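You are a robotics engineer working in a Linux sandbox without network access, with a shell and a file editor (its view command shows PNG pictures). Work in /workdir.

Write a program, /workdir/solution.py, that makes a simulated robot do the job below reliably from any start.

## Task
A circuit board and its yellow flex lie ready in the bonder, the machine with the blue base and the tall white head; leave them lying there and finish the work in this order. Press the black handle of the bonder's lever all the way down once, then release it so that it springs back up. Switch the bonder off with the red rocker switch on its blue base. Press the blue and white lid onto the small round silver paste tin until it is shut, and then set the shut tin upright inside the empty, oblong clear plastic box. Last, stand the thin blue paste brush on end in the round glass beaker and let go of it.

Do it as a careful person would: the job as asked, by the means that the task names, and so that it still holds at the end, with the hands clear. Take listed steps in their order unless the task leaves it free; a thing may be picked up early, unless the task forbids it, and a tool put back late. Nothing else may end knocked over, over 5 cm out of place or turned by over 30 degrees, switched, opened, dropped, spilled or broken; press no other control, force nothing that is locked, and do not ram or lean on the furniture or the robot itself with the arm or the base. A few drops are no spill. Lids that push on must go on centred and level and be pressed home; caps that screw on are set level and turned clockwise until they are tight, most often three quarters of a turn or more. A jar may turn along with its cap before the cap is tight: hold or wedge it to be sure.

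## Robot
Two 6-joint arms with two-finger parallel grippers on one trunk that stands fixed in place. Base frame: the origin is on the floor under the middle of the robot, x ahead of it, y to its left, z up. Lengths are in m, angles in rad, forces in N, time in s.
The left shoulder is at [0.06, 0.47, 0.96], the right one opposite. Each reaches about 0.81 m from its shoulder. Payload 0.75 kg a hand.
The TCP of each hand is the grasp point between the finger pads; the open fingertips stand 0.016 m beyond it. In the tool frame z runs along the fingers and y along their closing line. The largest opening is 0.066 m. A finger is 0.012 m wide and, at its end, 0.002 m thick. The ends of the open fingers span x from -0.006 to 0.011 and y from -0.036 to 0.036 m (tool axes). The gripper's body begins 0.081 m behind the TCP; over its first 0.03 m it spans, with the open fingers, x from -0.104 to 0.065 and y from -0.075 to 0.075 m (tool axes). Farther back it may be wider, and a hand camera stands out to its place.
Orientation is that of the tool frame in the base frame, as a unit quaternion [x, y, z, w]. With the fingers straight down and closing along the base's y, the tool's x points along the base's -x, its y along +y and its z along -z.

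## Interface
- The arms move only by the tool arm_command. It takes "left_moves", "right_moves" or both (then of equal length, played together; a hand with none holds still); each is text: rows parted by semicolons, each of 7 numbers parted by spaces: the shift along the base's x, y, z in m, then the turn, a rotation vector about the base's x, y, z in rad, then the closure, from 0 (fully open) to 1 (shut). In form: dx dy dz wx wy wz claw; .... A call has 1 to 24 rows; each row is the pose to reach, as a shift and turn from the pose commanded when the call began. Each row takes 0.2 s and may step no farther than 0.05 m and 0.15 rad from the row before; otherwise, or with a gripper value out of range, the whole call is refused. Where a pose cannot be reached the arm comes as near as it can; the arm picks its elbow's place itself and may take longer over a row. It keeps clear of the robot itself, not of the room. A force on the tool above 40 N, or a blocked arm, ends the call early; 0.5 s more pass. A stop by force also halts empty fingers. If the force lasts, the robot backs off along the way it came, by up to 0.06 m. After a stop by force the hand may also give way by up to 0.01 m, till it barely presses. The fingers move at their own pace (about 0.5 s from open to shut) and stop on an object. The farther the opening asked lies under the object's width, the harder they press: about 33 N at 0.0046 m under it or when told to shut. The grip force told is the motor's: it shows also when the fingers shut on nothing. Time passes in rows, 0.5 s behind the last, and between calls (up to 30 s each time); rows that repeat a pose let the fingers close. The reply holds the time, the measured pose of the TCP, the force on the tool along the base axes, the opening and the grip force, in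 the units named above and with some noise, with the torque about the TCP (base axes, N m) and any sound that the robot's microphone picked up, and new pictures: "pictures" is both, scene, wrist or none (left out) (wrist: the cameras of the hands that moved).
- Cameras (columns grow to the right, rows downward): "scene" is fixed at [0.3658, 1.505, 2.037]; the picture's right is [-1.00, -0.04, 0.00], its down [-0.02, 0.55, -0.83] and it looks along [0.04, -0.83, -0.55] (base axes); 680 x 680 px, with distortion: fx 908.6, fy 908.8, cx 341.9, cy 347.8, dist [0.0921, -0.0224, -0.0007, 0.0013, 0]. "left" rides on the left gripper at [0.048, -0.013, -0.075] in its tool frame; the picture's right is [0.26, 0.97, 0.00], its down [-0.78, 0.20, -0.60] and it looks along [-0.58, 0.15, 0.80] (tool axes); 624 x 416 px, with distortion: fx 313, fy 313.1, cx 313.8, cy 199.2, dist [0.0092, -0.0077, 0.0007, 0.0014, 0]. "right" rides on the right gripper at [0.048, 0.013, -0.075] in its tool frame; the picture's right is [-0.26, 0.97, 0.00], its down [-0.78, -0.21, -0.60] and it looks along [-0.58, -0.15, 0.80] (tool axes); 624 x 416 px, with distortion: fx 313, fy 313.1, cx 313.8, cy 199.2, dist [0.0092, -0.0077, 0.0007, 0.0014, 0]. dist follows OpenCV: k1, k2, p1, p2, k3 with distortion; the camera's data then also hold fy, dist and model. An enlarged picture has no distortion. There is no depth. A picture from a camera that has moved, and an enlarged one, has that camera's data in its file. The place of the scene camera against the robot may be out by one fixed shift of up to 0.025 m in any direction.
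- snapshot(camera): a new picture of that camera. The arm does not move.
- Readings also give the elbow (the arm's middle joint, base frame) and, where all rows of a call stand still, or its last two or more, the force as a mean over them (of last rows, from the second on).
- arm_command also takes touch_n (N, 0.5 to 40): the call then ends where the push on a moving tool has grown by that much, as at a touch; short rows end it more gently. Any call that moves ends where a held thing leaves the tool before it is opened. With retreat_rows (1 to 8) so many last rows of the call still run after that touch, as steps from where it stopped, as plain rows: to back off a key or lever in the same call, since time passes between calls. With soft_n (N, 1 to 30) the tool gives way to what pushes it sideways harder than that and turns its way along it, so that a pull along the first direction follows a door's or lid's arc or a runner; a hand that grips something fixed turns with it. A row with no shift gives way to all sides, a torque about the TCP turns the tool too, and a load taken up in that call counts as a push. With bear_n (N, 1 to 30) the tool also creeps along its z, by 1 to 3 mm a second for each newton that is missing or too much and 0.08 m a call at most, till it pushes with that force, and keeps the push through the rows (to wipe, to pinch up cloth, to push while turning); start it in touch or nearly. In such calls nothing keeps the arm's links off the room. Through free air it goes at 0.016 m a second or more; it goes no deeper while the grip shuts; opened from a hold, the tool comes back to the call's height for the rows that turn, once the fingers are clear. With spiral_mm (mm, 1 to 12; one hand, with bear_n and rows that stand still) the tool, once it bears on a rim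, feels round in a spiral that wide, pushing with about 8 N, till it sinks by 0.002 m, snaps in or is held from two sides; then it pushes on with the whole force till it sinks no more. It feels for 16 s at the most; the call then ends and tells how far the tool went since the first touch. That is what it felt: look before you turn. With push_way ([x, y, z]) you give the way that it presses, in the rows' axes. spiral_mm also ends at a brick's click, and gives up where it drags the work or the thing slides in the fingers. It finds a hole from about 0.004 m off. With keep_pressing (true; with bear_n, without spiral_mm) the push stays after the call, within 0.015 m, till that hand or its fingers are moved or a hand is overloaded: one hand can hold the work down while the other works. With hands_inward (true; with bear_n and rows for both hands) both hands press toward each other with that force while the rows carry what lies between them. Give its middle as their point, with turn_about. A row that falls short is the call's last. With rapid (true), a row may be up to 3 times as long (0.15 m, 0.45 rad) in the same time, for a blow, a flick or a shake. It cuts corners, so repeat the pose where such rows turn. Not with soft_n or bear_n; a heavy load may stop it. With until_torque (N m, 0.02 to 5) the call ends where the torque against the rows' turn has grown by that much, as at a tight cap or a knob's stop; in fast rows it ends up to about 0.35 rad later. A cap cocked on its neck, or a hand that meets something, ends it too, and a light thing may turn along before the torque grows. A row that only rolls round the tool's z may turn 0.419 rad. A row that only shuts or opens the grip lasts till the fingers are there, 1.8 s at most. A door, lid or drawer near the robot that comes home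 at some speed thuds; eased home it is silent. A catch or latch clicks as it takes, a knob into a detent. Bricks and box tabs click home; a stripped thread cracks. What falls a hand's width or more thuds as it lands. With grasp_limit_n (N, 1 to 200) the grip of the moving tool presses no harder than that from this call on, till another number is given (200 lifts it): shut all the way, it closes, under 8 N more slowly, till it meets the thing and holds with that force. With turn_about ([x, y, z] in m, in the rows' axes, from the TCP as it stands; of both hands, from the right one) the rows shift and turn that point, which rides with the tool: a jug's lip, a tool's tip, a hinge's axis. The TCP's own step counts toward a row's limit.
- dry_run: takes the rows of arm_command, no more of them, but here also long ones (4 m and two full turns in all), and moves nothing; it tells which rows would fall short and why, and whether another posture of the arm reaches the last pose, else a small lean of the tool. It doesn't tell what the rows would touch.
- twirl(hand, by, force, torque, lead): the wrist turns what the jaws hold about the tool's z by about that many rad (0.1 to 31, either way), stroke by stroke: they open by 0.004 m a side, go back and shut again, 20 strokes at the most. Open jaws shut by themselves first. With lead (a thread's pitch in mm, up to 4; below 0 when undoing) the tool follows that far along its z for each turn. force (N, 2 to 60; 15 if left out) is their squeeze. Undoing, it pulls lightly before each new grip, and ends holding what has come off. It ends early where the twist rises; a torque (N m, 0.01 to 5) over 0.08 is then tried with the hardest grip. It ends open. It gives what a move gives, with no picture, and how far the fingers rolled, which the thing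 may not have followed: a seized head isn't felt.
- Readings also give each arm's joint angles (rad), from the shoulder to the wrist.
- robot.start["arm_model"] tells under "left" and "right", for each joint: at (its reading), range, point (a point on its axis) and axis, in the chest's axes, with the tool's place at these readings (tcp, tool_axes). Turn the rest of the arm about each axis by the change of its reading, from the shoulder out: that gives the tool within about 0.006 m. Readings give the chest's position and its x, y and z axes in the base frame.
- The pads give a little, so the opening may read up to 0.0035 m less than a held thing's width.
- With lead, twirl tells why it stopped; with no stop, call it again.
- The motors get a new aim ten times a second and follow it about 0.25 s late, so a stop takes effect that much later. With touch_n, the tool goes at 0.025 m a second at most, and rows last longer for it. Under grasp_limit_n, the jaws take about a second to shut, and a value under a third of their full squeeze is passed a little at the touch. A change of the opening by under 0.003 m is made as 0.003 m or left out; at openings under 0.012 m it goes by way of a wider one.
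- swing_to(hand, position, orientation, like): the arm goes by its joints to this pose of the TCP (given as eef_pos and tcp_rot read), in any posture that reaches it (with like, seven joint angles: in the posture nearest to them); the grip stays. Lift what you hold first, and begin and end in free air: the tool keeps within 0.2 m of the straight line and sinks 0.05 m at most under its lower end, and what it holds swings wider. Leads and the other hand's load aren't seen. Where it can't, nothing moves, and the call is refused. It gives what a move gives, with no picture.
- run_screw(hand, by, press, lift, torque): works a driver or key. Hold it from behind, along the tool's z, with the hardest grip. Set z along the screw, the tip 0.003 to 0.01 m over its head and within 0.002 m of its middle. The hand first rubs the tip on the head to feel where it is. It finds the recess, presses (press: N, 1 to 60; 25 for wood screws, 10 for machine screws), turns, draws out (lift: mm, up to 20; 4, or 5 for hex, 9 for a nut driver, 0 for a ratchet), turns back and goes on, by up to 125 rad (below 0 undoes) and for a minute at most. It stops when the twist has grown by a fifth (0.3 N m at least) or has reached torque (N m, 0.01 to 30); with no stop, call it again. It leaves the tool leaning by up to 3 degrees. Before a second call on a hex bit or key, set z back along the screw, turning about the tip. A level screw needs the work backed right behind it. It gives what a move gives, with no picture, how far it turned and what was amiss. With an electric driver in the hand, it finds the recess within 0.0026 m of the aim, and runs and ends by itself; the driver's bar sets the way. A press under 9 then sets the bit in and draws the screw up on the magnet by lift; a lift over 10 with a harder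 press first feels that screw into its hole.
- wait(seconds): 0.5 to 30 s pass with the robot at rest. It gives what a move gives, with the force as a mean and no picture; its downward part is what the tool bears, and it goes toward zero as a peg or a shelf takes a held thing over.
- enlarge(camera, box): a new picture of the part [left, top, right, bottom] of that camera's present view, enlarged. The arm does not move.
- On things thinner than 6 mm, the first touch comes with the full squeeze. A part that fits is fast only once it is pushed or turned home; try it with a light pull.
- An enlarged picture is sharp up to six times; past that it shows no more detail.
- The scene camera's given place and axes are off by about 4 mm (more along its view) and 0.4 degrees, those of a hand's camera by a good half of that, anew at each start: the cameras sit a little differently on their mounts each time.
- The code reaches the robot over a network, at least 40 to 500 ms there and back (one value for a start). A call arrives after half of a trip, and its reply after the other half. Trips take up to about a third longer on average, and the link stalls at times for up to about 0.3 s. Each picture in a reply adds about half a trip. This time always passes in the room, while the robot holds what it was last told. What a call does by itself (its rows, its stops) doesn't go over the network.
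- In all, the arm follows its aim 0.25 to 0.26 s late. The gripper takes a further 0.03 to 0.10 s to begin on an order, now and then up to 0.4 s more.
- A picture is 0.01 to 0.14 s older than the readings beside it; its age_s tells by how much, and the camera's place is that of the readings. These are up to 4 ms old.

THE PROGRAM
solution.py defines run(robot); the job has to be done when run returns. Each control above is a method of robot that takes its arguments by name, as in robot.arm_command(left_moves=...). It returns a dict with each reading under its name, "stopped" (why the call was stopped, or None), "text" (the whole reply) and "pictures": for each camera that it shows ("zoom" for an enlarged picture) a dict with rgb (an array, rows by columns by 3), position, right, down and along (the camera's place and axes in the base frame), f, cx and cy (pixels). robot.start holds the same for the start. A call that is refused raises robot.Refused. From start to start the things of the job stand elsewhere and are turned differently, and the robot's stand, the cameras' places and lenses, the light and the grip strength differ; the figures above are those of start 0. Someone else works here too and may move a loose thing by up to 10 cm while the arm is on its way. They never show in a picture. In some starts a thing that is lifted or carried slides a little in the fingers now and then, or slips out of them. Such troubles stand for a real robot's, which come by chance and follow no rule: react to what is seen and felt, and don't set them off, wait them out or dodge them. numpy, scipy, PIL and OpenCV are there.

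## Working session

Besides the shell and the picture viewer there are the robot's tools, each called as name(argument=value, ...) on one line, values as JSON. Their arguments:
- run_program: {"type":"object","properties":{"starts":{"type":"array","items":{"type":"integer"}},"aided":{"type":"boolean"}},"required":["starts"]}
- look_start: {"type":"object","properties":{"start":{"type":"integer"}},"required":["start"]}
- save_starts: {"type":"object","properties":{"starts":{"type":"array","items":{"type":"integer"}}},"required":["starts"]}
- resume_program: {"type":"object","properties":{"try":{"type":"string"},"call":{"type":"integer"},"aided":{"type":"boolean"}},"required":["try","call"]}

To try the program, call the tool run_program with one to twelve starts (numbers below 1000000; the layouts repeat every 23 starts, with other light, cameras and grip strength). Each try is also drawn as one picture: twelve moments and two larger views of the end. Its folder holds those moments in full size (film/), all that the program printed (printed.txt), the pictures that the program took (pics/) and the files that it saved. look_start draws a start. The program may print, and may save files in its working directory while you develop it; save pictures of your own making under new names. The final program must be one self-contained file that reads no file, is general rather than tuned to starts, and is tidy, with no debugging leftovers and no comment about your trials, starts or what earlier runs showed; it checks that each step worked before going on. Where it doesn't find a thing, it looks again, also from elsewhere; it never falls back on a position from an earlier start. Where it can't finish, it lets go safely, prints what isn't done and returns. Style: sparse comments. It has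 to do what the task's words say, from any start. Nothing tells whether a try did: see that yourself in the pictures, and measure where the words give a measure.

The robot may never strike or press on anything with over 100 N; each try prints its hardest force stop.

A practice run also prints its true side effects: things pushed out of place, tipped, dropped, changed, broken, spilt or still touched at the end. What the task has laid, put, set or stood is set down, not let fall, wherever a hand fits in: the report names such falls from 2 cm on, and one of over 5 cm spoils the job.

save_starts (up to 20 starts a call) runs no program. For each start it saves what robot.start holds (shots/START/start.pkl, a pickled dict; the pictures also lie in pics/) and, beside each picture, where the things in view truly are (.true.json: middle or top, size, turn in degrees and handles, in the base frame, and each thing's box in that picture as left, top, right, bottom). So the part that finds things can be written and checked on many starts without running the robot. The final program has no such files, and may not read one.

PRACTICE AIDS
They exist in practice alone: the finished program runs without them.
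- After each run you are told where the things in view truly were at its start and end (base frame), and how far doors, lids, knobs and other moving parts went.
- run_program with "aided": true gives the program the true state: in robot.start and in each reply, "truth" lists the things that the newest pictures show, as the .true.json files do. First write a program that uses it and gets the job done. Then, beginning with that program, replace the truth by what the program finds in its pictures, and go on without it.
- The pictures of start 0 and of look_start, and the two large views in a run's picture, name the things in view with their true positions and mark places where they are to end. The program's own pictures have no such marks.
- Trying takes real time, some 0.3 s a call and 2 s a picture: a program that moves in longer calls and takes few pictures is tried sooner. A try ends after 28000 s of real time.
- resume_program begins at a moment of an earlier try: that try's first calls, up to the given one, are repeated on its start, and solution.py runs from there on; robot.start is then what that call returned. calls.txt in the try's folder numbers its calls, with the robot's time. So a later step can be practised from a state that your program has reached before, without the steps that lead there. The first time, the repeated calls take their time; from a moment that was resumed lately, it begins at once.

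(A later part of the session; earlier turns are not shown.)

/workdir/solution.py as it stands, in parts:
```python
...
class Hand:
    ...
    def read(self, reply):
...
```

run_program(starts=[23003,23004,23009,23011,23012,23013,23014,23015,23016,23017,23018,23019])

```text
start 23003: the program ran to its end; ended at 401 s after 185 calls; force stops 0; side effects: none; picture: runs/033_start23003/film.png
truly, at the start (base frame, m): bonder lever middle [0.538, 0.215, 1.205], turned to -0.0 degrees (shut 0.0, open 62.0); bonder heater switch middle [0.525, 0.49, 0.906], turned to 9.0 degrees (shut -9.0, open 9.0); bonding paste tin middle [0.418, 0.189, 0.858], turned 6.0 degrees; chip box top [0.316, 0.279, 0.854], turned -99.0 degrees; paste brush middle [0.305, 0.064, 0.855], turned -75.0 degrees; lab beaker middle [0.415, -0.236, 0.897], turned 82.0 degrees; lidded parts box middle [0.316, 0.279, 0.88], turned -99.0 degrees; heat tape roll middle [0.34, 0.66, 0.855], turned -90.0 degrees; bonder head middle [0.61, 0.3, 1.021], slid to 0.0 (shut 0.0, open 0.043); test button middle [0.556, -0.375, 0.894], slid to -0.0 (shut 0.0, open 0.003); hot bar middle [0.61, 0.3, 0.976], slid to -0.0 (shut 0.0, open 0.003); driver flex middle [0.592, 0.313, 0.913], turned -90.0 degrees; middle of the flex middle [0.592, 0.3, 0.913], turned to 0.0 degrees (shut 0.0, open 80.0); curled end of the flex middle [0.462, 0.701, 0.851], turned to 1.3 degrees (shut 0.0, open 80.0); curled end of the flex middle [0.592, 0.287, 0.915], turned to 1.3 degrees (shut 0.0, open 80.0); middle of the flex middle [0.475, 0.7, 0.85], turned to 0.0 degrees (shut 0.0, open 80.0)
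truly, at the end (base frame, m): bonder lever middle [0.538, 0.215, 1.205], turned to -0.0 degrees (shut 0.0, open 62.0); bonder heater switch middle [0.525, 0.49, 0.906], turned to -9.0 degrees (shut -9.0, open 9.0); bonding paste tin middle [0.317, 0.277, 0.862], turned 30.0 degrees; chip box top [0.316, 0.279, 0.854], turned -99.0 degrees; paste brush middle [0.42, -0.205, 0.95], turned 83.0 degrees; lab beaker middle [0.415, -0.236, 0.897], turned 82.0 degrees; lidded parts box middle [0.316, 0.279, 0.88], turned -99.0 degrees; paste tin lid middle [0.317, 0.277, 0.869], turned -64.0 degrees; heat tape roll middle [0.34, 0.66, 0.855], turned -90.0 degrees; test button middle [0.556, -0.375, 0.894], slid to -0.0 (shut 0.0, open 0.003); bonder head middle [0.61, 0.3, 1.021], slid to 0.0 (shut 0.0, open 0.043); hot bar middle [0.61, 0.3, 0.976], slid to -0.0 (shut 0.0, open 0.003); driver flex middle [0.592, 0.313, 0.913], turned -90.0 degrees; middle of the flex middle [0.592, 0.3, 0.913], turned to 0.0 degrees (shut 0.0, open 80.0); curled end of the flex middle [0.462, 0.701, 0.851], turned to 1.3 degrees (shut 0.0, open 80.0); curled end of the flex middle [0.592, 0.287, 0.915], turned to 1.3 degrees (shut 0.0, open 80.0)
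truly, parts that move: bonder lever turns from 0 (shut) to 62 (open) degrees: -0 at the start, -0 to 62 on the way, -0 at the end; bonder heater switch turns from -9 (shut) to 9 (open) degrees: 9 at the start, -9 to 9 on the way, -9 at the end; bonder head slides from 0 (shut) to 43 (open) mm: 0 at the start, 0 to 43 on the way, 0 at the end; test button slides from 0 (shut) to 3 (open) mm: -0 at the start, -0 to -0 on the way, -0 at the end; hot bar slides from 0 (shut) to 3 (open) mm: -0 at the start, -0 to 0.9 on the way, -0 at the end; middle of the flex turns from 0 (shut) to 80 (open) degrees: 0 at the start, 0 to 0 on the way, 0 at the end; curled end of the flex turns from 0 (shut) to 80 (open) degrees: 1.3 at the start, 1.3 to 1.3 on the way, 1.3 at the end; curled end of the flex turns from 0 (shut) to 80 (open) degrees: 1.3 at the start, 1.3 to 1.3 on the way, 1.3 at the end
All steps are done.

start 23004: the program ran to its end; ended at 313 s after 184 calls; force stops 0; side effects: none; picture: runs/033_start23004/film.png
truly, at the start (base frame, m): bonder lever middle [0.588, 0.165, 1.205], turned to -0.0 degrees (shut 0.0, open 62.0); bonder heater switch middle [0.575, 0.44, 0.906], turned to 9.0 degrees (shut -9.0, open 9.0); bonding paste tin middle [0.461, 0.141, 0.858], turned 34.0 degrees; chip box top [0.42, 0.291, 0.854], turned -74.0 degrees; paste brush middle [0.421, -0.027, 0.855], turned 96.0 degrees; lab beaker middle [0.43, -0.267, 0.897], turned 157.0 degrees; heat tape roll middle [0.39, 0.61, 0.855], turned -90.0 degrees; lidded parts box middle [0.42, 0.291, 0.88], turned -74.0 degrees; test button middle [0.606, -0.425, 0.894], slid to -0.0 (shut 0.0, open 0.003); clear tape roll middle [0.39, 0.73, 0.856], turned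 -90.0 degrees; curled end of the flex middle [0.512, 0.651, 0.851], turned to 1.3 degrees (shut 0.0, open 80.0); middle of the flex middle [0.525, 0.65, 0.85], turned to 0.0 degrees (shut 0.0, open 80.0); driver flex middle [0.538, 0.649, 0.85], turned 175.0 degrees; bonder head middle [0.66, 0.25, 1.021], slid to 0.0 (shut 0.0, open 0.043)
truly, at the end (base frame, m): bonder lever middle [0.588, 0.165, 1.205], turned to -0.0 degrees (shut 0.0, open 62.0); bonder heater switch middle [0.575, 0.44, 0.906], turned to -9.0 degrees (shut -9.0, open 9.0); chip box top [0.42, 0.291, 0.854], turned -74.0 degrees; paste brush middle [0.429, -0.236, 0.951], turned 82.0 degrees; lab beaker middle [0.43, -0.267, 0.897], turned 157.0 degrees; heat tape roll middle [0.39, 0.61, 0.855], turned -90.0 degrees; lidded parts box middle [0.42, 0.291, 0.88], turned -74.0 degrees; paste tin lid middle [0.421, 0.29, 0.869], turned 41.0 degrees; test button middle [0.606, -0.425, 0.894], slid to -0.0 (shut 0.0, open 0.003); bonder head middle [0.66, 0.25, 1.021], slid to 0.0 (shut 0.0, open 0.043)
truly, parts that move: bonder lever turns from 0 (shut) to 62 (open) degrees: -0 at the start, -0 to 62 on the way, -0 at the end; bonder heater switch turns from -9 (shut) to 9 (open) degrees: 9 at the start, -9 to 9 on the way, -9 at the end; test button slides from 0 (shut) to 3 (open) mm: -0 at the start, -0 to -0 on the way, -0 at the end; curled end of the flex turns from 0 (shut) to 80 (open) degrees: 1.3 at the start, 1.3 to 1.3 on the way, 1.3 at the end; middle of the flex turns from 0 (shut) to 80 (open) degrees: 0 at the start, 0 to 0 on the way, 0 at the end; bonder head slides from 0 (shut) to 43 (open) mm: 0 at the start, 0 to 43 on the way, 0 at the end; preheater dial turns from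 0 (shut) to 270 (open) degrees: 0 at the start, 0 to 0 on the way, 0 at the end; tester lid turns from 0 (shut) to 100 (open) degrees: 100 at the start, 100 to 100 on the way, 100 at the end
All steps are done.

start 23009: the program ran to its end; ended at 393 s after 180 calls; force stops 0; side effects: none; picture: runs/033_start23009/film.png
truly, at the start (base frame, m): bonder lever middle [0.588, 0.165, 1.205], turned to -0.0 degrees (shut 0.0, open 62.0); bonder heater switch middle [0.575, 0.44, 0.906], turned to 9.0 degrees (shut -9.0, open 9.0); bonding paste tin middle [0.487, 0.095, 0.858], turned -51.0 degrees; chip box top [0.418, 0.34, 0.854], turned -103.0 degrees; paste brush middle [0.405, -0.028, 0.855], turned 96.0 degrees; lab beaker middle [0.485, -0.167, 0.897], turned 93.0 degrees; lidded parts box middle [0.418, 0.34, 0.88], turned -103.0 degrees; heat tape roll middle [0.39, 0.61, 0.855], turned -90.0 degrees; test button middle [0.606, -0.425, 0.894], slid to -0.0 (shut 0.0, open 0.003); clear tape roll middle [0.39, 0.73, 0.856], turned -90.0 degrees; curled end of the flex middle [0.512, 0.651, 0.851], turned to 1.3 degrees (shut 0.0, open 80.0); middle of the flex middle [0.525, 0.65, 0.85], turned to 0.0 degrees (shut 0.0, open 80.0); driver flex middle [0.538, 0.649, 0.85], turned 175.0 degrees; bonder head middle [0.66, 0.25, 1.021], slid to 0.0 (shut 0.0, open 0.043)
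truly, at the end (base frame, m): bonder lever middle [0.588, 0.165, 1.205], turned to -0.0 degrees (shut 0.0, open 62.0); bonder heater switch middle [0.575, 0.44, 0.906], turned to -9.0 degrees (shut -9.0, open 9.0); bonding paste tin middle [0.419, 0.338, 0.862], turned -65.0 degrees; chip box top [0.418, 0.34, 0.854], turned -103.0 degrees; paste brush middle [0.486, -0.135, 0.951], turned 81.0 degrees; lab beaker middle [0.485, -0.167, 0.897], turned 93.0 degrees; lidded parts box middle [0.418, 0.34, 0.88], turned -103.0 degrees; paste tin lid middle [0.419, 0.338, 0.869], turned -59.0 degrees; heat tape roll middle [0.39, 0.61, 0.855], turned -90.0 degrees; clear tape roll middle [0.39, 0.73, 0.856], turned -90.0 degrees; curled end of the flex middle [0.512, 0.651, 0.851], turned to 1.3 degrees (shut 0.0, open 80.0); middle of the flex middle [0.525, 0.65, 0.85], turned to 0.0 degrees (shut 0.0, open 80.0); driver flex middle [0.538, 0.649, 0.85], turned 175.0 degrees; bonder head middle [0.66, 0.25, 1.021], slid to 0.0 (shut 0.0, open 0.043)
truly, parts that move: bonder lever turns from 0 (shut) to 62 (open) degrees: -0 at the start, -0 to 62 on the way, -0 at the end; bonder heater switch turns from -9 (shut) to 9 (open) degrees: 9 at the start, -9 to 9 on the way, -9 at the end; test button slides from 0 (shut) to 3 (open) mm: -0 at the start, -0 to -0 on the way, -0 at the end; curled end of the flex turns from 0 (shut) to 80 (open) degrees: 1.3 at the start, 1.3 to 1.3 on the way, 1.3 at the end; middle of the flex turns from 0 (shut) to 80 (open) degrees: 0 at the start, 0 to 0 on the way, 0 at the end; bonder head slides from 0 (shut) to 43 (open) mm: 0 at the start, 0 to 43 on the way, 0 at the end; preheater dial turns from 0 (shut) to 270 (open) degrees: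 0 at the start, 0 to 0 on the way, 0 at the end; tester lid turns from 0 (shut) to 100 (open) degrees: 100 at the start, 100 to 100 on the way, 100 at the end
All steps are done.

start 23011: the program ran to its end; ended at 370 s after 185 calls; force stops 0; side effects: none; picture: runs/033_start23011/film.png
truly, at the start (base frame, m): bonder lever middle [0.588, 0.165, 1.205], turned to -0.0 degrees (shut 0.0, open 62.0); bonder heater switch middle [0.575, 0.44, 0.906], turned to 9.0 degrees (shut -9.0, open 9.0); bonding paste tin middle [0.486, 0.101, 0.858], turned -127.0 degrees; chip box top [0.473, 0.36, 0.854], turned 93.0 degrees; paste brush middle [0.394, 0.001, 0.855], turned -98.0 degrees; lab beaker middle [0.467, -0.261, 0.897], turned 123.0 degrees; heat tape roll middle [0.39, 0.61, 0.855], turned -90.0 degrees; lidded parts box middle [0.473, 0.36, 0.88], turned 93.0 degrees; test button middle [0.606, -0.425, 0.894], slid to -0.0 (shut 0.0, open 0.003); clear tape roll middle [0.39, 0.73, 0.856], turned -90.0 degrees; curled end of the flex middle [0.512, 0.651, 0.851], turned to 1.3 degrees (shut 0.0, open 80.0); middle of the flex middle [0.525, 0.65, 0.85], turned to 0.0 degrees (shut 0.0, open 80.0); driver flex middle [0.538, 0.649, 0.85], turned 175.0 degrees; bonder head middle [0.66, 0.25, 1.021], slid to 0.0 (shut 0.0, open 0.043)
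truly, at the end (base frame, m): bonder lever middle [0.588, 0.165, 1.205], turned to -0.0 degrees (shut 0.0, open 62.0); bonder heater switch middle [0.575, 0.44, 0.906], turned to -9.0 degrees (shut -9.0, open 9.0); chip box top [0.473, 0.36, 0.854], turned 93.0 degrees; paste brush middle [0.47, -0.231, 0.951], turned 79.0 degrees; lab beaker middle [0.467, -0.262, 0.897], turned 123.0 degrees; lidded parts box middle [0.473, 0.36, 0.88], turned 93.0 degrees; paste tin lid middle [0.473, 0.357, 0.869], turned 73.0 degrees; test button middle [0.606, -0.425, 0.894], slid to -0.0 (shut 0.0, open 0.003); bonder head middle [0.66, 0.25, 1.021], slid to 0.0 (shut 0.0, open 0.043)
truly, parts that move: bonder lever turns from 0 (shut) to 62 (open) degrees: -0 at the start, -0 to 62 on the way, -0 at the end; bonder heater switch turns from -9 (shut) to 9 (open) degrees: 9 at the start, -9 to 9 on the way, -9 at the end; test button slides from 0 (shut) to 3 (open) mm: -0 at the start, -0 to -0 on the way, -0 at the end; curled end of the flex turns from 0 (shut) to 80 (open) degrees: 1.3 at the start, 1.3 to 1.3 on the way, 1.3 at the end; middle of the flex turns from 0 (shut) to 80 (open) degrees: 0 at the start, 0 to 0 on the way, 0 at the end; bonder head slides from 0 (shut) to 43 (open) mm: 0 at the start, 0 to 43 on the way, 0 at the end; preheater dial turns from 0 (shut) to 270 (open) degrees: 0 at the start, 0 to 0 on the way, 0 at the end; tester lid turns from 0 (shut) to 100 (open) degrees: 100 at the start, 100 to 100 on the way, 100 at the end
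All steps are done.

start 23012: the program ran to its end; ended at 383 s after 195 calls; force stops 0; side effects: none; picture: runs/033_start23012/film.png
truly, at the start (base frame, m): bonder lever middle [0.588, 0.165, 1.205], turned to -0.0 degrees (shut 0.0, open 62.0); bonder heater switch middle [0.575, 0.44, 0.906], turned to 9.0 degrees (shut -9.0, open 9.0); bonding paste tin middle [0.451, 0.161, 0.858], turned -146.0 degrees; chip box top [0.446, 0.347, 0.854], turned 77.0 degrees; paste brush middle [0.419, -0.099, 0.855], turned -4.0 degrees; lab beaker middle [0.41, -0.187, 0.897], turned 56.0 degrees; lidded parts box middle [0.446, 0.347, 0.88], turned 77.0 degrees; heat tape roll middle [0.39, 0.61, 0.855], turned -90.0 degrees; test button middle [0.606, -0.425, 0.894], slid to -0.0 (shut 0.0, open 0.003); clear tape roll middle [0.39, 0.73, 0.856], turned -90.0 degrees; curled end of the flex middle [0.512, 0.651, 0.851], turned to 1.3 degrees (shut 0.0, open 80.0); middle of the flex middle [0.525, 0.65, 0.85], turned to 0.0 degrees (shut 0.0, open 80.0); driver flex middle [0.538, 0.649, 0.85], turned 175.0 degrees; bonder head middle [0.66, 0.25, 1.021], slid to 0.0 (shut 0.0, open 0.043)
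truly, at the end (base frame, m): bonder lever middle [0.588, 0.165, 1.205], turned to -0.0 degrees (shut 0.0, open 62.0); bonder heater switch middle [0.575, 0.44, 0.906], turned to -9.0 degrees (shut -9.0, open 9.0); chip box top [0.446, 0.347, 0.854], turned 77.0 degrees; paste brush middle [0.415, -0.157, 0.95], turned 81.0 degrees; lab beaker middle [0.41, -0.188, 0.897], turned 56.0 degrees; lidded parts box middle [0.446, 0.347, 0.88], turned 77.0 degrees; paste tin lid middle [0.446, 0.345, 0.869], turned 11.0 degrees; test button middle [0.606, -0.425, 0.894], slid to -0.0 (shut 0.0, open 0.003); bonder head middle [0.66, 0.25, 1.021], slid to 0.0 (shut 0.0, open 0.043)
truly, parts that move: bonder lever turns from 0 (shut) to 62 (open) degrees: -0 at the start, -0 to 62 on the way, -0 at the end; bonder heater switch turns from -9 (shut) to 9 (open) degrees: 9 at the start, -9 to 9 on the way, -9 at the end; test button slides from 0 (shut) to 3 (open) mm: -0 at the start, -0 to -0 on the way, -0 at the end; curled end of the flex turns from 0 (shut) to 80 (open) degrees: 1.3 at the start, 1.3 to 1.3 on the way, 1.3 at the end; middle of the flex turns from 0 (shut) to 80 (open) degrees: 0 at the start, 0 to 0 on the way, 0 at the end; bonder head slides from 0 (shut) to 43 (open) mm: 0 at the start, 0 to 43 on the way, 0 at the end; preheater dial turns from 0 (shut) to 270 (open) degrees: 0 at the start, 0 to 0 on the way, 0 at the end; tester lid turns from 0 (shut) to 100 (open) degrees: 100 at the start, 100 to 100 on the way, 100 at the end
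All steps are done.

start 23013: the program ran to its end; ended at 315 s after 181 calls; force stops 0; side effects: none; picture: runs/033_start23013/film.png
truly, at the start (base frame, m): bonder lever middle [0.588, 0.165, 1.205], turned to -0.0 degrees (shut 0.0, open 62.0); bonder heater switch middle [0.575, 0.44, 0.906], turned to 9.0 degrees (shut -9.0, open 9.0); bonding paste tin middle [0.418, 0.146, 0.858], turned -69.0 degrees; chip box top [0.451, 0.304, 0.854], turned -61.0 degrees; paste brush middle [0.4, -0.034, 0.855], turned 93.0 degrees; lab beaker middle [0.444, -0.28, 0.897], turned 86.0 degrees; heat tape roll middle [0.39, 0.61, 0.855], turned -90.0 degrees; lidded parts box middle [0.451, 0.304, 0.88], turned -61.0 degrees; test button middle [0.606, -0.425, 0.894], slid to -0.0 (shut 0.0, open 0.003); clear tape roll middle [0.39, 0.73, 0.856], turned -90.0 degrees; curled end of the flex middle [0.512, 0.651, 0.851], turned to 1.3 degrees (shut 0.0, open 80.0); middle of the flex middle [0.525, 0.65, 0.85], turned to 0.0 degrees (shut 0.0, open 80.0); driver flex middle [0.538, 0.649, 0.85], turned 175.0 degrees; bonder head middle [0.66, 0.25, 1.021], slid to 0.0 (shut 0.0, open 0.043)
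truly, at the end (base frame, m): bonder lever middle [0.588, 0.165, 1.205], turned to -0.0 degrees (shut 0.0, open 62.0); bonder heater switch middle [0.575, 0.44, 0.906], turned to -9.0 degrees (shut -9.0, open 9.0); chip box top [0.451, 0.304, 0.854], turned -61.0 degrees; paste brush middle [0.449, -0.249, 0.951], turned 80.0 degrees; lab beaker middle [0.444, -0.28, 0.897], turned 86.0 degrees; heat tape roll middle [0.39, 0.61, 0.855], turned -90.0 degrees; lidded parts box middle [0.451, 0.304, 0.88], turned -61.0 degrees; paste tin lid middle [0.453, 0.302, 0.869], turned 43.0 degrees; test button middle [0.606, -0.425, 0.894], slid to -0.0 (shut 0.0, open 0.003); bonder head middle [0.66, 0.25, 1.021], slid to 0.0 (shut 0.0, open 0.043)
truly, parts that move: bonder lever turns from 0 (shut) to 62 (open) degrees: -0 at the start, -0 to 62 on the way, -0 at the end; bonder heater switch turns from -9 (shut) to 9 (open) degrees: 9 at the start, -9 to 9 on the way, -9 at the end; test button slides from 0 (shut) to 3 (open) mm: -0 at the start, -0 to -0 on the way, -0 at the end; curled end of the flex turns from 0 (shut) to 80 (open) degrees: 1.3 at the start, 1.3 to 1.3 on the way, 1.3 at the end; middle of the flex turns from 0 (shut) to 80 (open) degrees: 0 at the start, 0 to 0 on the way, 0 at the end; bonder head slides from 0 (shut) to 43 (open) mm: 0 at the start, 0 to 43 on the way, 0 at the end; preheater dial turns from 0 (shut) to 270 (open) degrees: 0 at the start, 0 to 0 on the way, 0 at the end; tester lid turns from 0 (shut) to 100 (open) degrees: 100 at the start, 100 to 100 on the way, 100 at the end
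All steps are done.

start 23014: the program ran to its end; ended at 323 s after 178 calls; force stops 0; side effects: none; picture: runs/033_start23014/film.png
truly, at the start (base frame, m): bonder lever middle [0.638, 0.165, 1.205], turned to -0.0 degrees (shut 0.0, open 62.0); bonder heater switch middle [0.625, 0.44, 0.906], turned to 9.0 degrees (shut -9.0, open 9.0); bonding paste tin middle [0.499, 0.151, 0.858], turned -140.0 degrees; chip box top [0.468, 0.304, 0.854], turned 5.0 degrees; paste brush middle [0.456, 0.023, 0.855], turned 177.0 degrees; lab beaker middle [0.5, -0.3, 0.897], turned -66.0 degrees; heat tape roll middle [0.44, 0.61, 0.855], turned -90.0 degrees; lidded parts box middle [0.468, 0.304, 0.88], turned 5.0 degrees; clear tape roll middle [0.44, 0.73, 0.856], turned -90.0 degrees; curled end of the flex middle [0.562, 0.651, 0.851], turned to 1.3 degrees (shut 0.0, open 80.0); test button middle [0.656, -0.425, 0.894], slid to -0.0 (shut 0.0, open 0.003)
truly, at the end (base frame, m): bonder lever middle [0.638, 0.165, 1.205], turned to -0.0 degrees (shut 0.0, open 62.0); bonder heater switch middle [0.625, 0.44, 0.906], turned to -9.0 degrees (shut -9.0, open 9.0); chip box top [0.468, 0.304, 0.854], turned 4.0 degrees; paste brush middle [0.503, -0.272, 0.95], turned 84.0 degrees; lab beaker middle [0.5, -0.3, 0.897], turned -66.0 degrees; heat tape roll middle [0.44, 0.61, 0.855], turned -90.0 degrees; lidded parts box middle [0.468, 0.304, 0.88], turned 4.0 degrees; paste tin lid middle [0.473, 0.303, 0.869], turned -95.0 degrees; test button middle [0.656, -0.425, 0.894], slid to -0.0 (shut 0.0, open 0.003)
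truly, parts that move: bonder lever turns from 0 (shut) to 62 (open) degrees: -0 at the start, -0 to 62 on the way, -0 at the end; bonder heater switch turns from -9 (shut) to 9 (open) degrees: 9 at the start, -9 to 9 on the way, -9 at the end; curled end of the flex turns from 0 (shut) to 80 (open) degrees: 1.3 at the start, 1.3 to 1.3 on the way, 1.3 at the end; test button slides from 0 (shut) to 3 (open) mm: -0 at the start, -0 to -0 on the way, -0 at the end; preheater dial turns from 0 (shut) to 270 (open) degrees: 0 at the start, 0 to 0 on the way, 0 at the end; tester power switch turns from -9 (shut) to 9 (open) degrees: -9 at the start, -9 to -9 on the way, -9 at the end; bonder head slides from 0 (shut) to 43 (open) mm: 0 at the start, 0 to 43 on the way, 0 at the end; hot bar slides from 0 (shut) to 3 (open) mm: -0 at the start, -0 to 0.9 on the way, -0 at the end
All steps are done.

start 23015: the program ran to its end; ended at 348 s after 192 calls; force stops 0; side effects: none; picture: runs/033_start23015/film.png
truly, at the start (base frame, m): bonder lever middle [0.588, 0.165, 1.205], turned to -0.0 degrees (shut 0.0, open 62.0); bonder heater switch middle [0.575, 0.44, 0.906], turned to 9.0 degrees (shut -9.0, open 9.0); bonding paste tin middle [0.499, 0.115, 0.858], turned -98.0 degrees; chip box top [0.419, 0.327, 0.854], turned 83.0 degrees; paste brush middle [0.435, 0.063, 0.855], turned -98.0 degrees; lab beaker middle [0.443, -0.276, 0.897], turned -104.0 degrees; lidded parts box middle [0.419, 0.327, 0.88], turned 83.0 degrees; heat tape roll middle [0.39, 0.61, 0.855], turned -90.0 degrees; clear tape roll middle [0.39, 0.73, 0.856], turned -90.0 degrees; test button middle [0.606, -0.425, 0.894], slid to -0.0 (shut 0.0, open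 0.003); curled end of the flex middle [0.512, 0.651, 0.851], turned to 1.3 degrees (shut 0.0, open 80.0); middle of the flex middle [0.525, 0.65, 0.85], turned to 0.0 degrees (shut 0.0, open 80.0); driver flex middle [0.538, 0.649, 0.85], turned 175.0 degrees; bonder head middle [0.66, 0.25, 1.021], slid to 0.0 (shut 0.0, open 0.043)
truly, at the end (base frame, m): bonder lever middle [0.588, 0.165, 1.205], turned to -0.0 degrees (shut 0.0, open 62.0); bonder heater switch middle [0.575, 0.44, 0.906], turned to -9.0 degrees (shut -9.0, open 9.0); bonding paste tin middle [0.42, 0.324, 0.862], turned 68.0 degrees; chip box top [0.419, 0.327, 0.854], turned 83.0 degrees; paste brush middle [0.451, -0.247, 0.948], turned 78.0 degrees; lab beaker middle [0.443, -0.276, 0.897], turned -104.0 degrees; lidded parts box middle [0.419, 0.327, 0.88], turned 83.0 degrees; heat tape roll middle [0.39, 0.61, 0.855], turned -90.0 degrees; paste tin lid middle [0.42, 0.324, 0.869], turned 76.0 degrees; clear tape roll middle [0.39, 0.73, 0.856], turned -90.0 degrees; test button middle [0.606, -0.425, 0.894], slid to -0.0 (shut 0.0, open 0.003); curled end of the flex middle [0.512, 0.651, 0.851], turned to 1.3 degrees (shut 0.0, open 80.0); middle of the flex middle [0.525, 0.65, 0.85], turned to 0.0 degrees (shut 0.0, open 80.0); driver flex middle [0.538, 0.649, 0.85], turned 175.0 degrees; bonder head middle [0.66, 0.25, 1.021], slid to 0.0 (shut 0.0, open 0.043)
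truly, parts that move: bonder lever turns from 0 (shut) to 62 (open) degrees: -0 at the start, -0 to 62 on the way, -0 at the end; bonder heater switch turns from -9 (shut) to 9 (open) degrees: 9 at the start, -9 to 9 on the way, -9 at the end; test button slides from 0 (shut) to 3 (open) mm: -0 at the start, -0 to -0 on the way, -0 at the end; curled end of the flex turns from 0 (shut) to 80 (open) degrees: 1.3 at the start, 1.3 to 1.3 on the way, 1.3 at the end; middle of the flex turns from 0 (shut) to 80 (open) degrees: 0 at the start, 0 to 0 on the way, 0 at the end; bonder head slides from 0 (shut) to 43 (open) mm: 0 at the start, 0 to 43 on the way, 0 at the end; preheater dial turns from 0 (shut) to 270 (open) degrees: 0 at the start, 0 to 0 on the way, 0 at the end; tester lid turns from 0 (shut) to 100 (open) degrees: 100 at the start, 100 to 100 on the way, 100 at the end
All steps are done.

start 23016: the program ran to its end; ended at 337 s after 194 calls; force stops 0; side effects: none; picture: runs/033_start23016/film.png
truly, at the start (base frame, m): bonder lever middle [0.588, 0.165, 1.205], turned to -0.0 degrees (shut 0.0, open 62.0); bonder heater switch middle [0.575, 0.44, 0.906], turned to 9.0 degrees (shut -9.0, open 9.0); bonding paste tin middle [0.456, 0.06, 0.858], turned -141.0 degrees; chip box top [0.435, 0.246, 0.854], turned -75.0 degrees; paste brush middle [0.365, -0.12, 0.855], turned 111.0 degrees; lab beaker middle [0.447, -0.294, 0.897], turned -99.0 degrees; heat tape roll middle [0.39, 0.61, 0.855], turned -90.0 degrees; lidded parts box middle [0.435, 0.246, 0.88], turned -75.0 degrees; clear tape roll middle [0.39, 0.73, 0.856], turned -90.0 degrees; test button middle [0.606, -0.425, 0.894], slid to -0.0 (shut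 0.0, open 0.003); curled end of the flex middle [0.512, 0.651, 0.851], turned to 1.3 degrees (shut 0.0, open 80.0); middle of the flex middle [0.525, 0.65, 0.85], turned to 0.0 degrees (shut 0.0, open 80.0); driver flex middle [0.538, 0.649, 0.85], turned 175.0 degrees; bonder head middle [0.66, 0.25, 1.021], slid to 0.0 (shut 0.0, open 0.043)
truly, at the end (base frame, m): bonder lever middle [0.588, 0.165, 1.205], turned to -0.0 degrees (shut 0.0, open 62.0); bonder heater switch middle [0.575, 0.44, 0.906], turned to -9.0 degrees (shut -9.0, open 9.0); bonding paste tin middle [0.436, 0.243, 0.862], turned 178.0 degrees; chip box top [0.435, 0.246, 0.854], turned -75.0 degrees; paste brush middle [0.453, -0.264, 0.948], turned 82.0 degrees; lab beaker middle [0.447, -0.294, 0.897], turned -99.0 degrees; heat tape roll middle [0.39, 0.61, 0.855], turned -90.0 degrees; lidded parts box middle [0.435, 0.246, 0.88], turned -75.0 degrees; paste tin lid middle [0.436, 0.243, 0.869], turned -131.0 degrees; test button middle [0.606, -0.425, 0.894], slid to -0.0 (shut 0.0, open 0.003); bonder head middle [0.66, 0.25, 1.021], slid to 0.0 (shut 0.0, open 0.043)
truly, parts that move: bonder lever turns from 0 (shut) to 62 (open) degrees: -0 at the start, -0 to 62 on the way, -0 at the end; bonder heater switch turns from -9 (shut) to 9 (open) degrees: 9 at the start, -9 to 9 on the way, -9 at the end; test button slides from 0 (shut) to 3 (open) mm: -0 at the start, -0 to -0 on the way, -0 at the end; curled end of the flex turns from 0 (shut) to 80 (open) degrees: 1.3 at the start, 1.3 to 1.3 on the way, 1.3 at the end; middle of the flex turns from 0 (shut) to 80 (open) degrees: 0 at the start, 0 to 0 on the way, 0 at the end; bonder head slides from 0 (shut) to 43 (open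) mm: 0 at the start, 0 to 43 on the way, 0 at the end; preheater dial turns from 0 (shut) to 270 (open) degrees: 0 at the start, 0 to 0 on the way, 0 at the end; tester lid turns from 0 (shut) to 100 (open) degrees: 100 at the start, 100 to 100 on the way, 100 at the end
All steps are done.

start 23017: the program ran to its end; ended at 375 s after 182 calls; force stops 0; side effects: none; picture: runs/033_start23017/film.png
truly, at the start (base frame, m): bonder lever middle [0.638, 0.165, 1.205], turned to -0.0 degrees (shut 0.0, open 62.0); bonder heater switch middle [0.625, 0.44, 0.906], turned to 9.0 degrees (shut -9.0, open 9.0); bonding paste tin middle [0.472, 0.076, 0.858], turned -112.0 degrees; chip box top [0.453, 0.235, 0.854], turned 121.0 degrees; paste brush middle [0.47, -0.106, 0.855], turned 83.0 degrees; lab beaker middle [0.559, -0.322, 0.897], turned 61.0 degrees; heat tape roll middle [0.44, 0.61, 0.855], turned -90.0 degrees; lidded parts box middle [0.453, 0.235, 0.88], turned 121.0 degrees; clear tape roll middle [0.44, 0.73, 0.856], turned -90.0 degrees; curled end of the flex middle [0.562, 0.651, 0.851], turned to 1.3 degrees (shut 0.0, open 80.0); test button middle [0.656, -0.425, 0.894], slid to -0.0 (shut 0.0, open 0.003)
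truly, at the end (base frame, m): bonder lever middle [0.638, 0.165, 1.205], turned to -0.0 degrees (shut 0.0, open 62.0); bonder heater switch middle [0.625, 0.44, 0.906], turned to -9.0 degrees (shut -9.0, open 9.0); chip box top [0.453, 0.235, 0.854], turned 121.0 degrees; paste brush middle [0.563, -0.291, 0.951], turned 77.0 degrees; lab beaker middle [0.559, -0.322, 0.897], turned 61.0 degrees; heat tape roll middle [0.44, 0.61, 0.855], turned -90.0 degrees; lidded parts box middle [0.453, 0.235, 0.88], turned 121.0 degrees; paste tin lid middle [0.456, 0.232, 0.869], turned -148.0 degrees; clear tape roll middle [0.44, 0.73, 0.856], turned -90.0 degrees; curled end of the flex middle [0.562, 0.651, 0.851], turned to 1.3 degrees (shut 0.0, open 80.0); test button middle [0.656, -0.425, 0.894], slid to -0.0 (shut 0.0, open 0.003)
truly, parts that move: bonder lever turns from 0 (shut) to 62 (open) degrees: -0 at the start, -0 to 62 on the way, -0 at the end; bonder heater switch turns from -9 (shut) to 9 (open) degrees: 9 at the start, -9 to 9 on the way, -9 at the end; curled end of the flex turns from 0 (shut) to 80 (open) degrees: 1.3 at the start, 1.3 to 1.3 on the way, 1.3 at the end; test button slides from 0 (shut) to 3 (open) mm: -0 at the start, -0 to -0 on the way, -0 at the end; preheater dial turns from 0 (shut) to 270 (open) degrees: 0 at the start, 0 to 0 on the way, 0 at the end; tester power switch turns from -9 (shut) to 9 (open) degrees: -9 at the start, -9 to -9 on the way, -9 at the end; bonder head slides from 0 (shut) to 43 (open) mm: 0 at the start, 0 to 43 on the way, 0 at the end; hot bar slides from 0 (shut) to 3 (open) mm: -0 at the start, -0 to 0.9 on the way, -0 at the end
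All steps are done.

start 23018: the program ran to its end; ended at 296 s after 175 calls; force stops 0; side effects: none; picture: runs/033_start23018/film.png
truly, at the start (base frame, m): bonder lever middle [0.588, 0.215, 1.205], turned to -0.0 degrees (shut 0.0, open 62.0); bonder heater switch middle [0.575, 0.49, 0.906], turned to 9.0 degrees (shut -9.0, open 9.0); bonding paste tin middle [0.394, 0.071, 0.858], turned -7.0 degrees; chip box top [0.396, 0.312, 0.854], turned -142.0 degrees; paste brush middle [0.444, -0.053, 0.855], turned -174.0 degrees; lab beaker middle [0.391, -0.199, 0.897], turned -116.0 degrees; lidded parts box middle [0.396, 0.312, 0.88], turned -142.0 degrees; heat tape roll middle [0.39, 0.66, 0.855], turned -90.0 degrees; test button middle [0.606, -0.375, 0.894], slid to -0.0 (shut 0.0, open 0.003); bonder head middle [0.66, 0.3, 1.021], slid to 0.0 (shut 0.0, open 0.043); hot bar middle [0.66, 0.3, 0.976], slid to -0.0 (shut 0.0, open 0.003); curled end of the flex middle [0.512, 0.701, 0.851], turned to 1.3 degrees (shut 0.0, open 80.0); clear tape roll middle [0.39, 0.78, 0.856], turned -90.0 degrees; middle of the flex middle [0.525, 0.7, 0.85], turned to 0.0 degrees (shut 0.0, open 80.0); driver flex middle [0.642, 0.313, 0.913], turned -90.0 degrees; job card middle [0.4, -0.78, 0.85], turned -87.0 degrees
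truly, at the end (base frame, m): bonder lever middle [0.588, 0.215, 1.205], turned to -0.0 degrees (shut 0.0, open 62.0); bonder heater switch middle [0.575, 0.49, 0.906], turned to -9.0 degrees (shut -9.0, open 9.0); bonding paste tin middle [0.397, 0.311, 0.862], turned -16.0 degrees; chip box top [0.396, 0.312, 0.854], turned -142.0 degrees; paste brush middle [0.397, -0.171, 0.95], turned 80.0 degrees; lab beaker middle [0.391, -0.2, 0.897], turned -116.0 degrees; lidded parts box middle [0.396, 0.312, 0.88], turned -142.0 degrees; paste tin lid middle [0.397, 0.311, 0.869], turned -101.0 degrees; heat tape roll middle [0.39, 0.66, 0.855], turned -90.0 degrees; test button middle [0.606, -0.375, 0.894], slid to -0.0 (shut 0.0, open 0.003); bonder head middle [0.66, 0.3, 1.021], slid to 0.0 (shut 0.0, open 0.043); hot bar middle [0.66, 0.3, 0.976], slid to -0.0 (shut 0.0, open 0.003); curled end of the flex middle [0.512, 0.701, 0.851], turned to 1.3 degrees (shut 0.0, open 80.0); clear tape roll middle [0.39, 0.78, 0.856], turned -90.0 degrees; middle of the flex middle [0.525, 0.7, 0.85], turned to 0.0 degrees (shut 0.0, open 80.0)
truly, parts that move: bonder lever turns from 0 (shut) to 62 (open) degrees: -0 at the start, -0 to 62 on the way, -0 at the end; bonder heater switch turns from -9 (shut) to 9 (open) degrees: 9 at the start, -9 to 9 on the way, -9 at the end; test button slides from 0 (shut) to 3 (open) mm: -0 at the start, -0 to -0 on the way, -0 at the end; bonder head slides from 0 (shut) to 43 (open) mm: 0 at the start, 0 to 43 on the way, 0 at the end; hot bar slides from 0 (shut) to 3 (open) mm: -0 at the start, -0 to 0.9 on the way, -0 at the end; curled end of the flex turns from 0 (shut) to 80 (open) degrees: 1.3 at the start, 1.3 to 1.3 on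 the way, 1.3 at the end; middle of the flex turns from 0 (shut) to 80 (open) degrees: 0 at the start, 0 to 0 on the way, 0 at the end; preheater dial turns from 0 (shut) to 270 (open) degrees: 0 at the start, 0 to 0 on the way, 0 at the end
All steps are done.

start 23019: the program ran to its end; ended at 351 s after 176 calls; force stops 0; side effects: none; picture: runs/033_start23019/film.png
truly, at the start (base frame, m): bonder lever middle [0.588, 0.265, 1.205], turned to -0.0 degrees (shut 0.0, open 62.0); bonder heater switch middle [0.575, 0.54, 0.906], turned to 9.0 degrees (shut -9.0, open 9.0); bonding paste tin middle [0.473, 0.186, 0.858], turned -104.0 degrees; chip box top [0.395, 0.341, 0.854], turned 133.0 degrees; paste brush middle [0.406, 0.105, 0.855], turned -82.0 degrees; lab beaker middle [0.426, -0.171, 0.897], turned -33.0 degrees; lidded parts box middle [0.395, 0.341, 0.88], turned 133.0 degrees; heat tape roll middle [0.39, 0.71, 0.855], turned -90.0 degrees; bonder head middle [0.66, 0.35, 1.021], slid to 0.0 (shut 0.0, open 0.043); job card middle [0.4, -0.73, 0.85], turned -87.0 degrees; preheater dial middle [0.561, -0.65, 0.884], turned to 0.0 degrees (shut 0.0, open 270.0); hot bar middle [0.66, 0.35, 0.976], slid to -0.0 (shut 0.0, open 0.003); test button middle [0.606, -0.325, 0.894], slid to -0.0 (shut 0.0, open 0.003); driver flex middle [0.642, 0.363, 0.913], turned -90.0 degrees; middle of the flex middle [0.642, 0.35, 0.913], turned to 0.0 degrees (shut 0.0, open 80.0); curled end of the flex middle [0.642, 0.337, 0.915], turned to 1.3 degrees (shut 0.0, open 80.0)
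truly, at the end (base frame, m): bonder lever middle [0.588, 0.265, 1.205], turned to -0.0 degrees (shut 0.0, open 62.0); bonder heater switch middle [0.575, 0.54, 0.906], turned to -9.0 degrees (shut -9.0, open 9.0); bonding paste tin middle [0.399, 0.338, 0.862], turned -38.0 degrees; chip box top [0.395, 0.341, 0.854], turned 133.0 degrees; paste brush middle [0.433, -0.143, 0.951], turned 81.0 degrees; lab beaker middle [0.426, -0.171, 0.897], turned -33.0 degrees; lidded parts box middle [0.395, 0.341, 0.88], turned 133.0 degrees; paste tin lid middle [0.399, 0.338, 0.869], turned 10.0 degrees; heat tape roll middle [0.39, 0.71, 0.855], turned -90.0 degrees; bonder head middle [0.66, 0.35, 1.021], slid to 0.0 (shut 0.0, open 0.043); job card middle [0.4, -0.73, 0.85], turned -87.0 degrees; preheater dial middle [0.561, -0.65, 0.884], turned to 0.0 degrees (shut 0.0, open 270.0); hot bar middle [0.66, 0.35, 0.976], slid to -0.0 (shut 0.0, open 0.003); test button middle [0.606, -0.325, 0.894], slid to -0.0 (shut 0.0, open 0.003); driver flex middle [0.642, 0.363, 0.913], turned -90.0 degrees; middle of the flex middle [0.642, 0.35, 0.913], turned to 0.0 degrees (shut 0.0, open 80.0)
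truly, parts that move: bonder lever turns from 0 (shut) to 62 (open) degrees: -0 at the start, -0 to 62 on the way, -0 at the end; bonder heater switch turns from -9 (shut) to 9 (open) degrees: 9 at the start, -9 to 9 on the way, -9 at the end; bonder head slides from 0 (shut) to 43 (open) mm: 0 at the start, 0 to 43 on the way, 0 at the end; preheater dial turns from 0 (shut) to 270 (open) degrees: 0 at the start, 0 to 0 on the way, 0 at the end; hot bar slides from 0 (shut) to 3 (open) mm: -0 at the start, -0 to 0.9 on the way, -0 at the end; test button slides from 0 (shut) to 3 (open) mm: -0 at the start, -0 to -0 on the way, -0 at the end; middle of the flex turns from 0 (shut) to 80 (open) degrees: 0 at the start, 0 to 0 on the way, 0 at the end; curled end of the flex turns from 0 (shut) to 80 (open) degrees: 1.3 at the start, 1.3 to 1.3 on the way, 1.3 at the end
All steps are done.
```

```bash
cd /workdir && cat parts/[0-9]*.py > solution.py && python3 -c "import solution" && awk 'length>120{print FILENAME": "FNR}' solution.py; (python3 -m pyflakes solution.py 2>&1 | head); python3 - <<'E'
import ast,re,collections
s=open('/workdir/solution.py').read();t=ast.parse(s)
words=collections.Counter(re.findall(r'\w+',s))
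names=set()
for n in ast.walk(t):
    if isinstance(n,(ast.FunctionDef,ast.ClassDef)): names.add(n.name)
    if isinstance(n,ast.Name) and isinstance(n.ctx,ast.Store): names.add(n.id)
    if isinstance(n,ast.Attribute) and isinstance(n.ctx,ast.Store): names.add(n.attr)
print('once:',[n for n in names if words[n]<2])
for f in ast.walk(t):
    if isinstance(f,ast.FunctionDef):
        st={n.id for n in ast.walk(f) if isinstance(n,ast.Name) and isinstance(n.ctx,ast.Store)}|{a.arg for a in f.args.args}
        ld={n.id for n in ast.walk(f) if isinstance(n,ast.Name) and isinstance(n.ctx,ast.Load)}
        if st-ld-{'_'}: print(f.name,st-ld-{'_'})
E
grep -n "#" solution.py; grep -n "open(\|print(\|import " solution.py; wc solution.py; cat parts/20_kin.py
```

```text
python3.13: No module named pyflakes
once: []
votes {'total'}
posture {'self'}
remeasure {'self'}
56:# ---------------------------------------------------------------- sizes of the things
64:# The bonder's parts, from its switch: x toward its back, y to the left, z up.
85:# Each loose thing's outline, about its foot. The brush's x runs toward the bristles.
105:# ---------------------------------------------------------------- pictures
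219:# ---------------------------------------------------------------- arm geometry
316:# ---------------------------------------------------------------- one arm and its camera
598:# ---------------------------------------------------------------- finding things
761:        # Where glare bleaches the bench too, only its brightness tells the handle.
880:# ---------------------------------------------------------------- free space
1081:# ---------------------------------------------------------------- looking about, picking up, setting down
1083:# Shift, yaw and lean of the left hand's calibration poses, from its home; the right's are mirrored.
1152:            # Drawing back from the full stretch, the joints' friction alone can read as a stopping force.
1298:        # A thing that was found again where a close look had missed it is only hard to see from close by.
1442:# ---------------------------------------------------------------- the job
2:import collections
3:import functools
4:import itertools
6:import cv2
7:import numpy as np
8:from scipy import ndimage
9:from scipy.optimize import least_squares
10:from scipy.spatial.transform import Rotation
1769:            print(f"Trouble: {trouble}")
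1784:    print("Not done: " + "; ".join(label for label, _ in steps) if steps else "All steps are done.")
 1784 10381 87899 solution.py


# ---------------------------------------------------------------- arm geometry

UPPER_ARM, FOREARM, HAND_LENGTH, ELBOW_OFFSET, FINGERTIP = 0.3059, 0.3, 0.1997, 0.196, 0.016


@functools.cache
def hand_balls(opening, camera_y):
    """Balls (x, y, z, radius) in the tool frame that cover the hand; the fingertips come last."""
    balls = [(0.054, camera_y * 1.1, -0.083, 0.015), (0, 0, -0.125, 0.036), (0, 0, -0.16, 0.036)]
    balls += [(x, y, z, 0.022) for x, z in ((-0.05, -0.12), (-0.075, -0.12), (-0.1, -0.112))
              for y in (-0.014, 0.014)]
    balls += [(x, y, -0.088, 0.017) for x in (-0.02, 0.0, 0.02) for y in (-0.025, 0, 0.025)]
    for side in (-1, 1):
        balls += [(x, side * y, -0.088, 0.015) for x in (-0.012, 0.012) for y in (0.045, 0.064)]
        for z, spread, radius in ((-0.008, 0.008, 0.006), (-0.022, 0.01, 0.009),
                                  (-0.038, 0.012, 0.013), (-0.058, 0.012, 0.02)):
            balls += [(0.003 + x, side * (opening / 2 + radius), z, radius) for x in (-spread, spread)]
    return np.array(balls + [(0.0045, side * (opening / 2 + 0.002), 0.009, 0.006) for side in (-1, 1)])


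class Linkage:
    """Kinematics of one arm: base yaw, shoulder, elbow, forearm roll, wrist pitch, wrist roll."""

    def __init__(self, model, chest):
        self.shoulder = np.array(chest) + model["point"][1]
        self.low, self.high = np.delete(np.array(model["range"]), 2, axis=0).T
        mirror = np.sign(model["axis"][0][2])
        self.signs = np.array([mirror, 1, 1, mirror, 1, mirror])

    def solve(self, p, axes, near=None):
        """Joint angles for a tool pose, or None where it is out of reach."""
        wrist = p - HAND_LENGTH * axes[:, 2]
        d = wrist - self.shoulder
        span = norm(d)
        if not 0.12 < span < UPPER_ARM + FOREARM - 0.003:
            return None
        yaw = bearing(d)
        upper = np.arccos(d[2] / span) - np.arccos(
            (UPPER_ARM ** 2 + span ** 2 - FOREARM ** 2) / (2 * UPPER_ARM * span))
        bend = np.arccos((span ** 2 - UPPER_ARM ** 2 - FOREARM ** 2) / (2 * UPPER_ARM * FOREARM))
        m = (rot(Z * yaw) @ rot(Y * (upper + bend))).T @ axes
        q = np.array([yaw, upper - ELBOW_OFFSET, bend + ELBOW_OFFSET, np.arctan2(m[1, 2], m[0, 2]),
                      np.arccos(np.clip(m[2, 2], -1, 1)), np.arctan2(m[2, 1], -m[2, 0])])
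        if near is not None:
            flipped = q * [1, 1, 1, 1, -1, 1] + [0, 0, 0, np.pi, 0, np.pi]
            q = near + min(wrap(q - near), wrap(flipped - near), key=norm)
        if np.any(q < self.low + 0.03) or np.any(q > self.high - 0.03):
            return None
        return q

    def pose(self, q):
        """Tool position and axes, elbow and wrist at the joint angles q."""
        upper = q[1] + ELBOW_OFFSET
        elbow = self.shoulder + UPPER_ARM * (np.sin(upper) * heading(q[0]) + np.cos(upper) * Z)
        forearm = rot(Z * q[0]) @ rot(Y * (q[1] + q[2]))
        wrist = elbow + FOREARM * forearm[:, 2]
        axes = forearm @ rot(Z * q[3]) @ rot(Y * q[4]) @ rot(Z * q[5])
        return wrist + HAND_LENGTH * axes[:, 2], axes, elbow, wrist

    def jacobian(self, q, point=(0, 0, 0)):
        """Shift of a point of the tool for a turn of each joint."""
        places = [p + axes @ point for p, axes, _, _ in map(self.pose, [q, *(q + 1e-5 * np.eye(6))])]
        return (np.array(places[1:]) - places[0]).T / 1e-5


def block(centre, yaw, half):
    axes = rot(Z * yaw)

    def distance(points):
        d = np.abs((points - centre) @ axes) - half
        return norm(np.maximum(d, 0)) + np.minimum(d.max(axis=1), 0)
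    return distance


def rod(a, b, radius):
    def distance(points):
        t = np.clip((points - a) @ (b - a) / ((b - a) @ (b - a)), 0, 1)
        return norm(points - a - t[:, None] * (b - a)) - radius
    return distance


def post(foot, radius, height):
    return tub(foot, 0.0, np.zeros(2), 0.0, radius, height)


def tub(foot, yaw, half, corner, wall, height):
    """Upright walls that stand on a rectangle with round corners."""
    axes = rot(Z * yaw)

    def distance(points):
        flat = np.abs((points - foot) @ axes)[:, :2] - half + corner
        outside = norm(np.maximum(flat, 0)) + np.minimum(flat.max(axis=1), 0) - corner
        d = np.c_[np.abs(outside) - wall, points[:, 2] - foot[2] - height]
        return norm(np.maximum(d, 0)) + np.minimum(d.max(axis=1), 0)
    return distance
```

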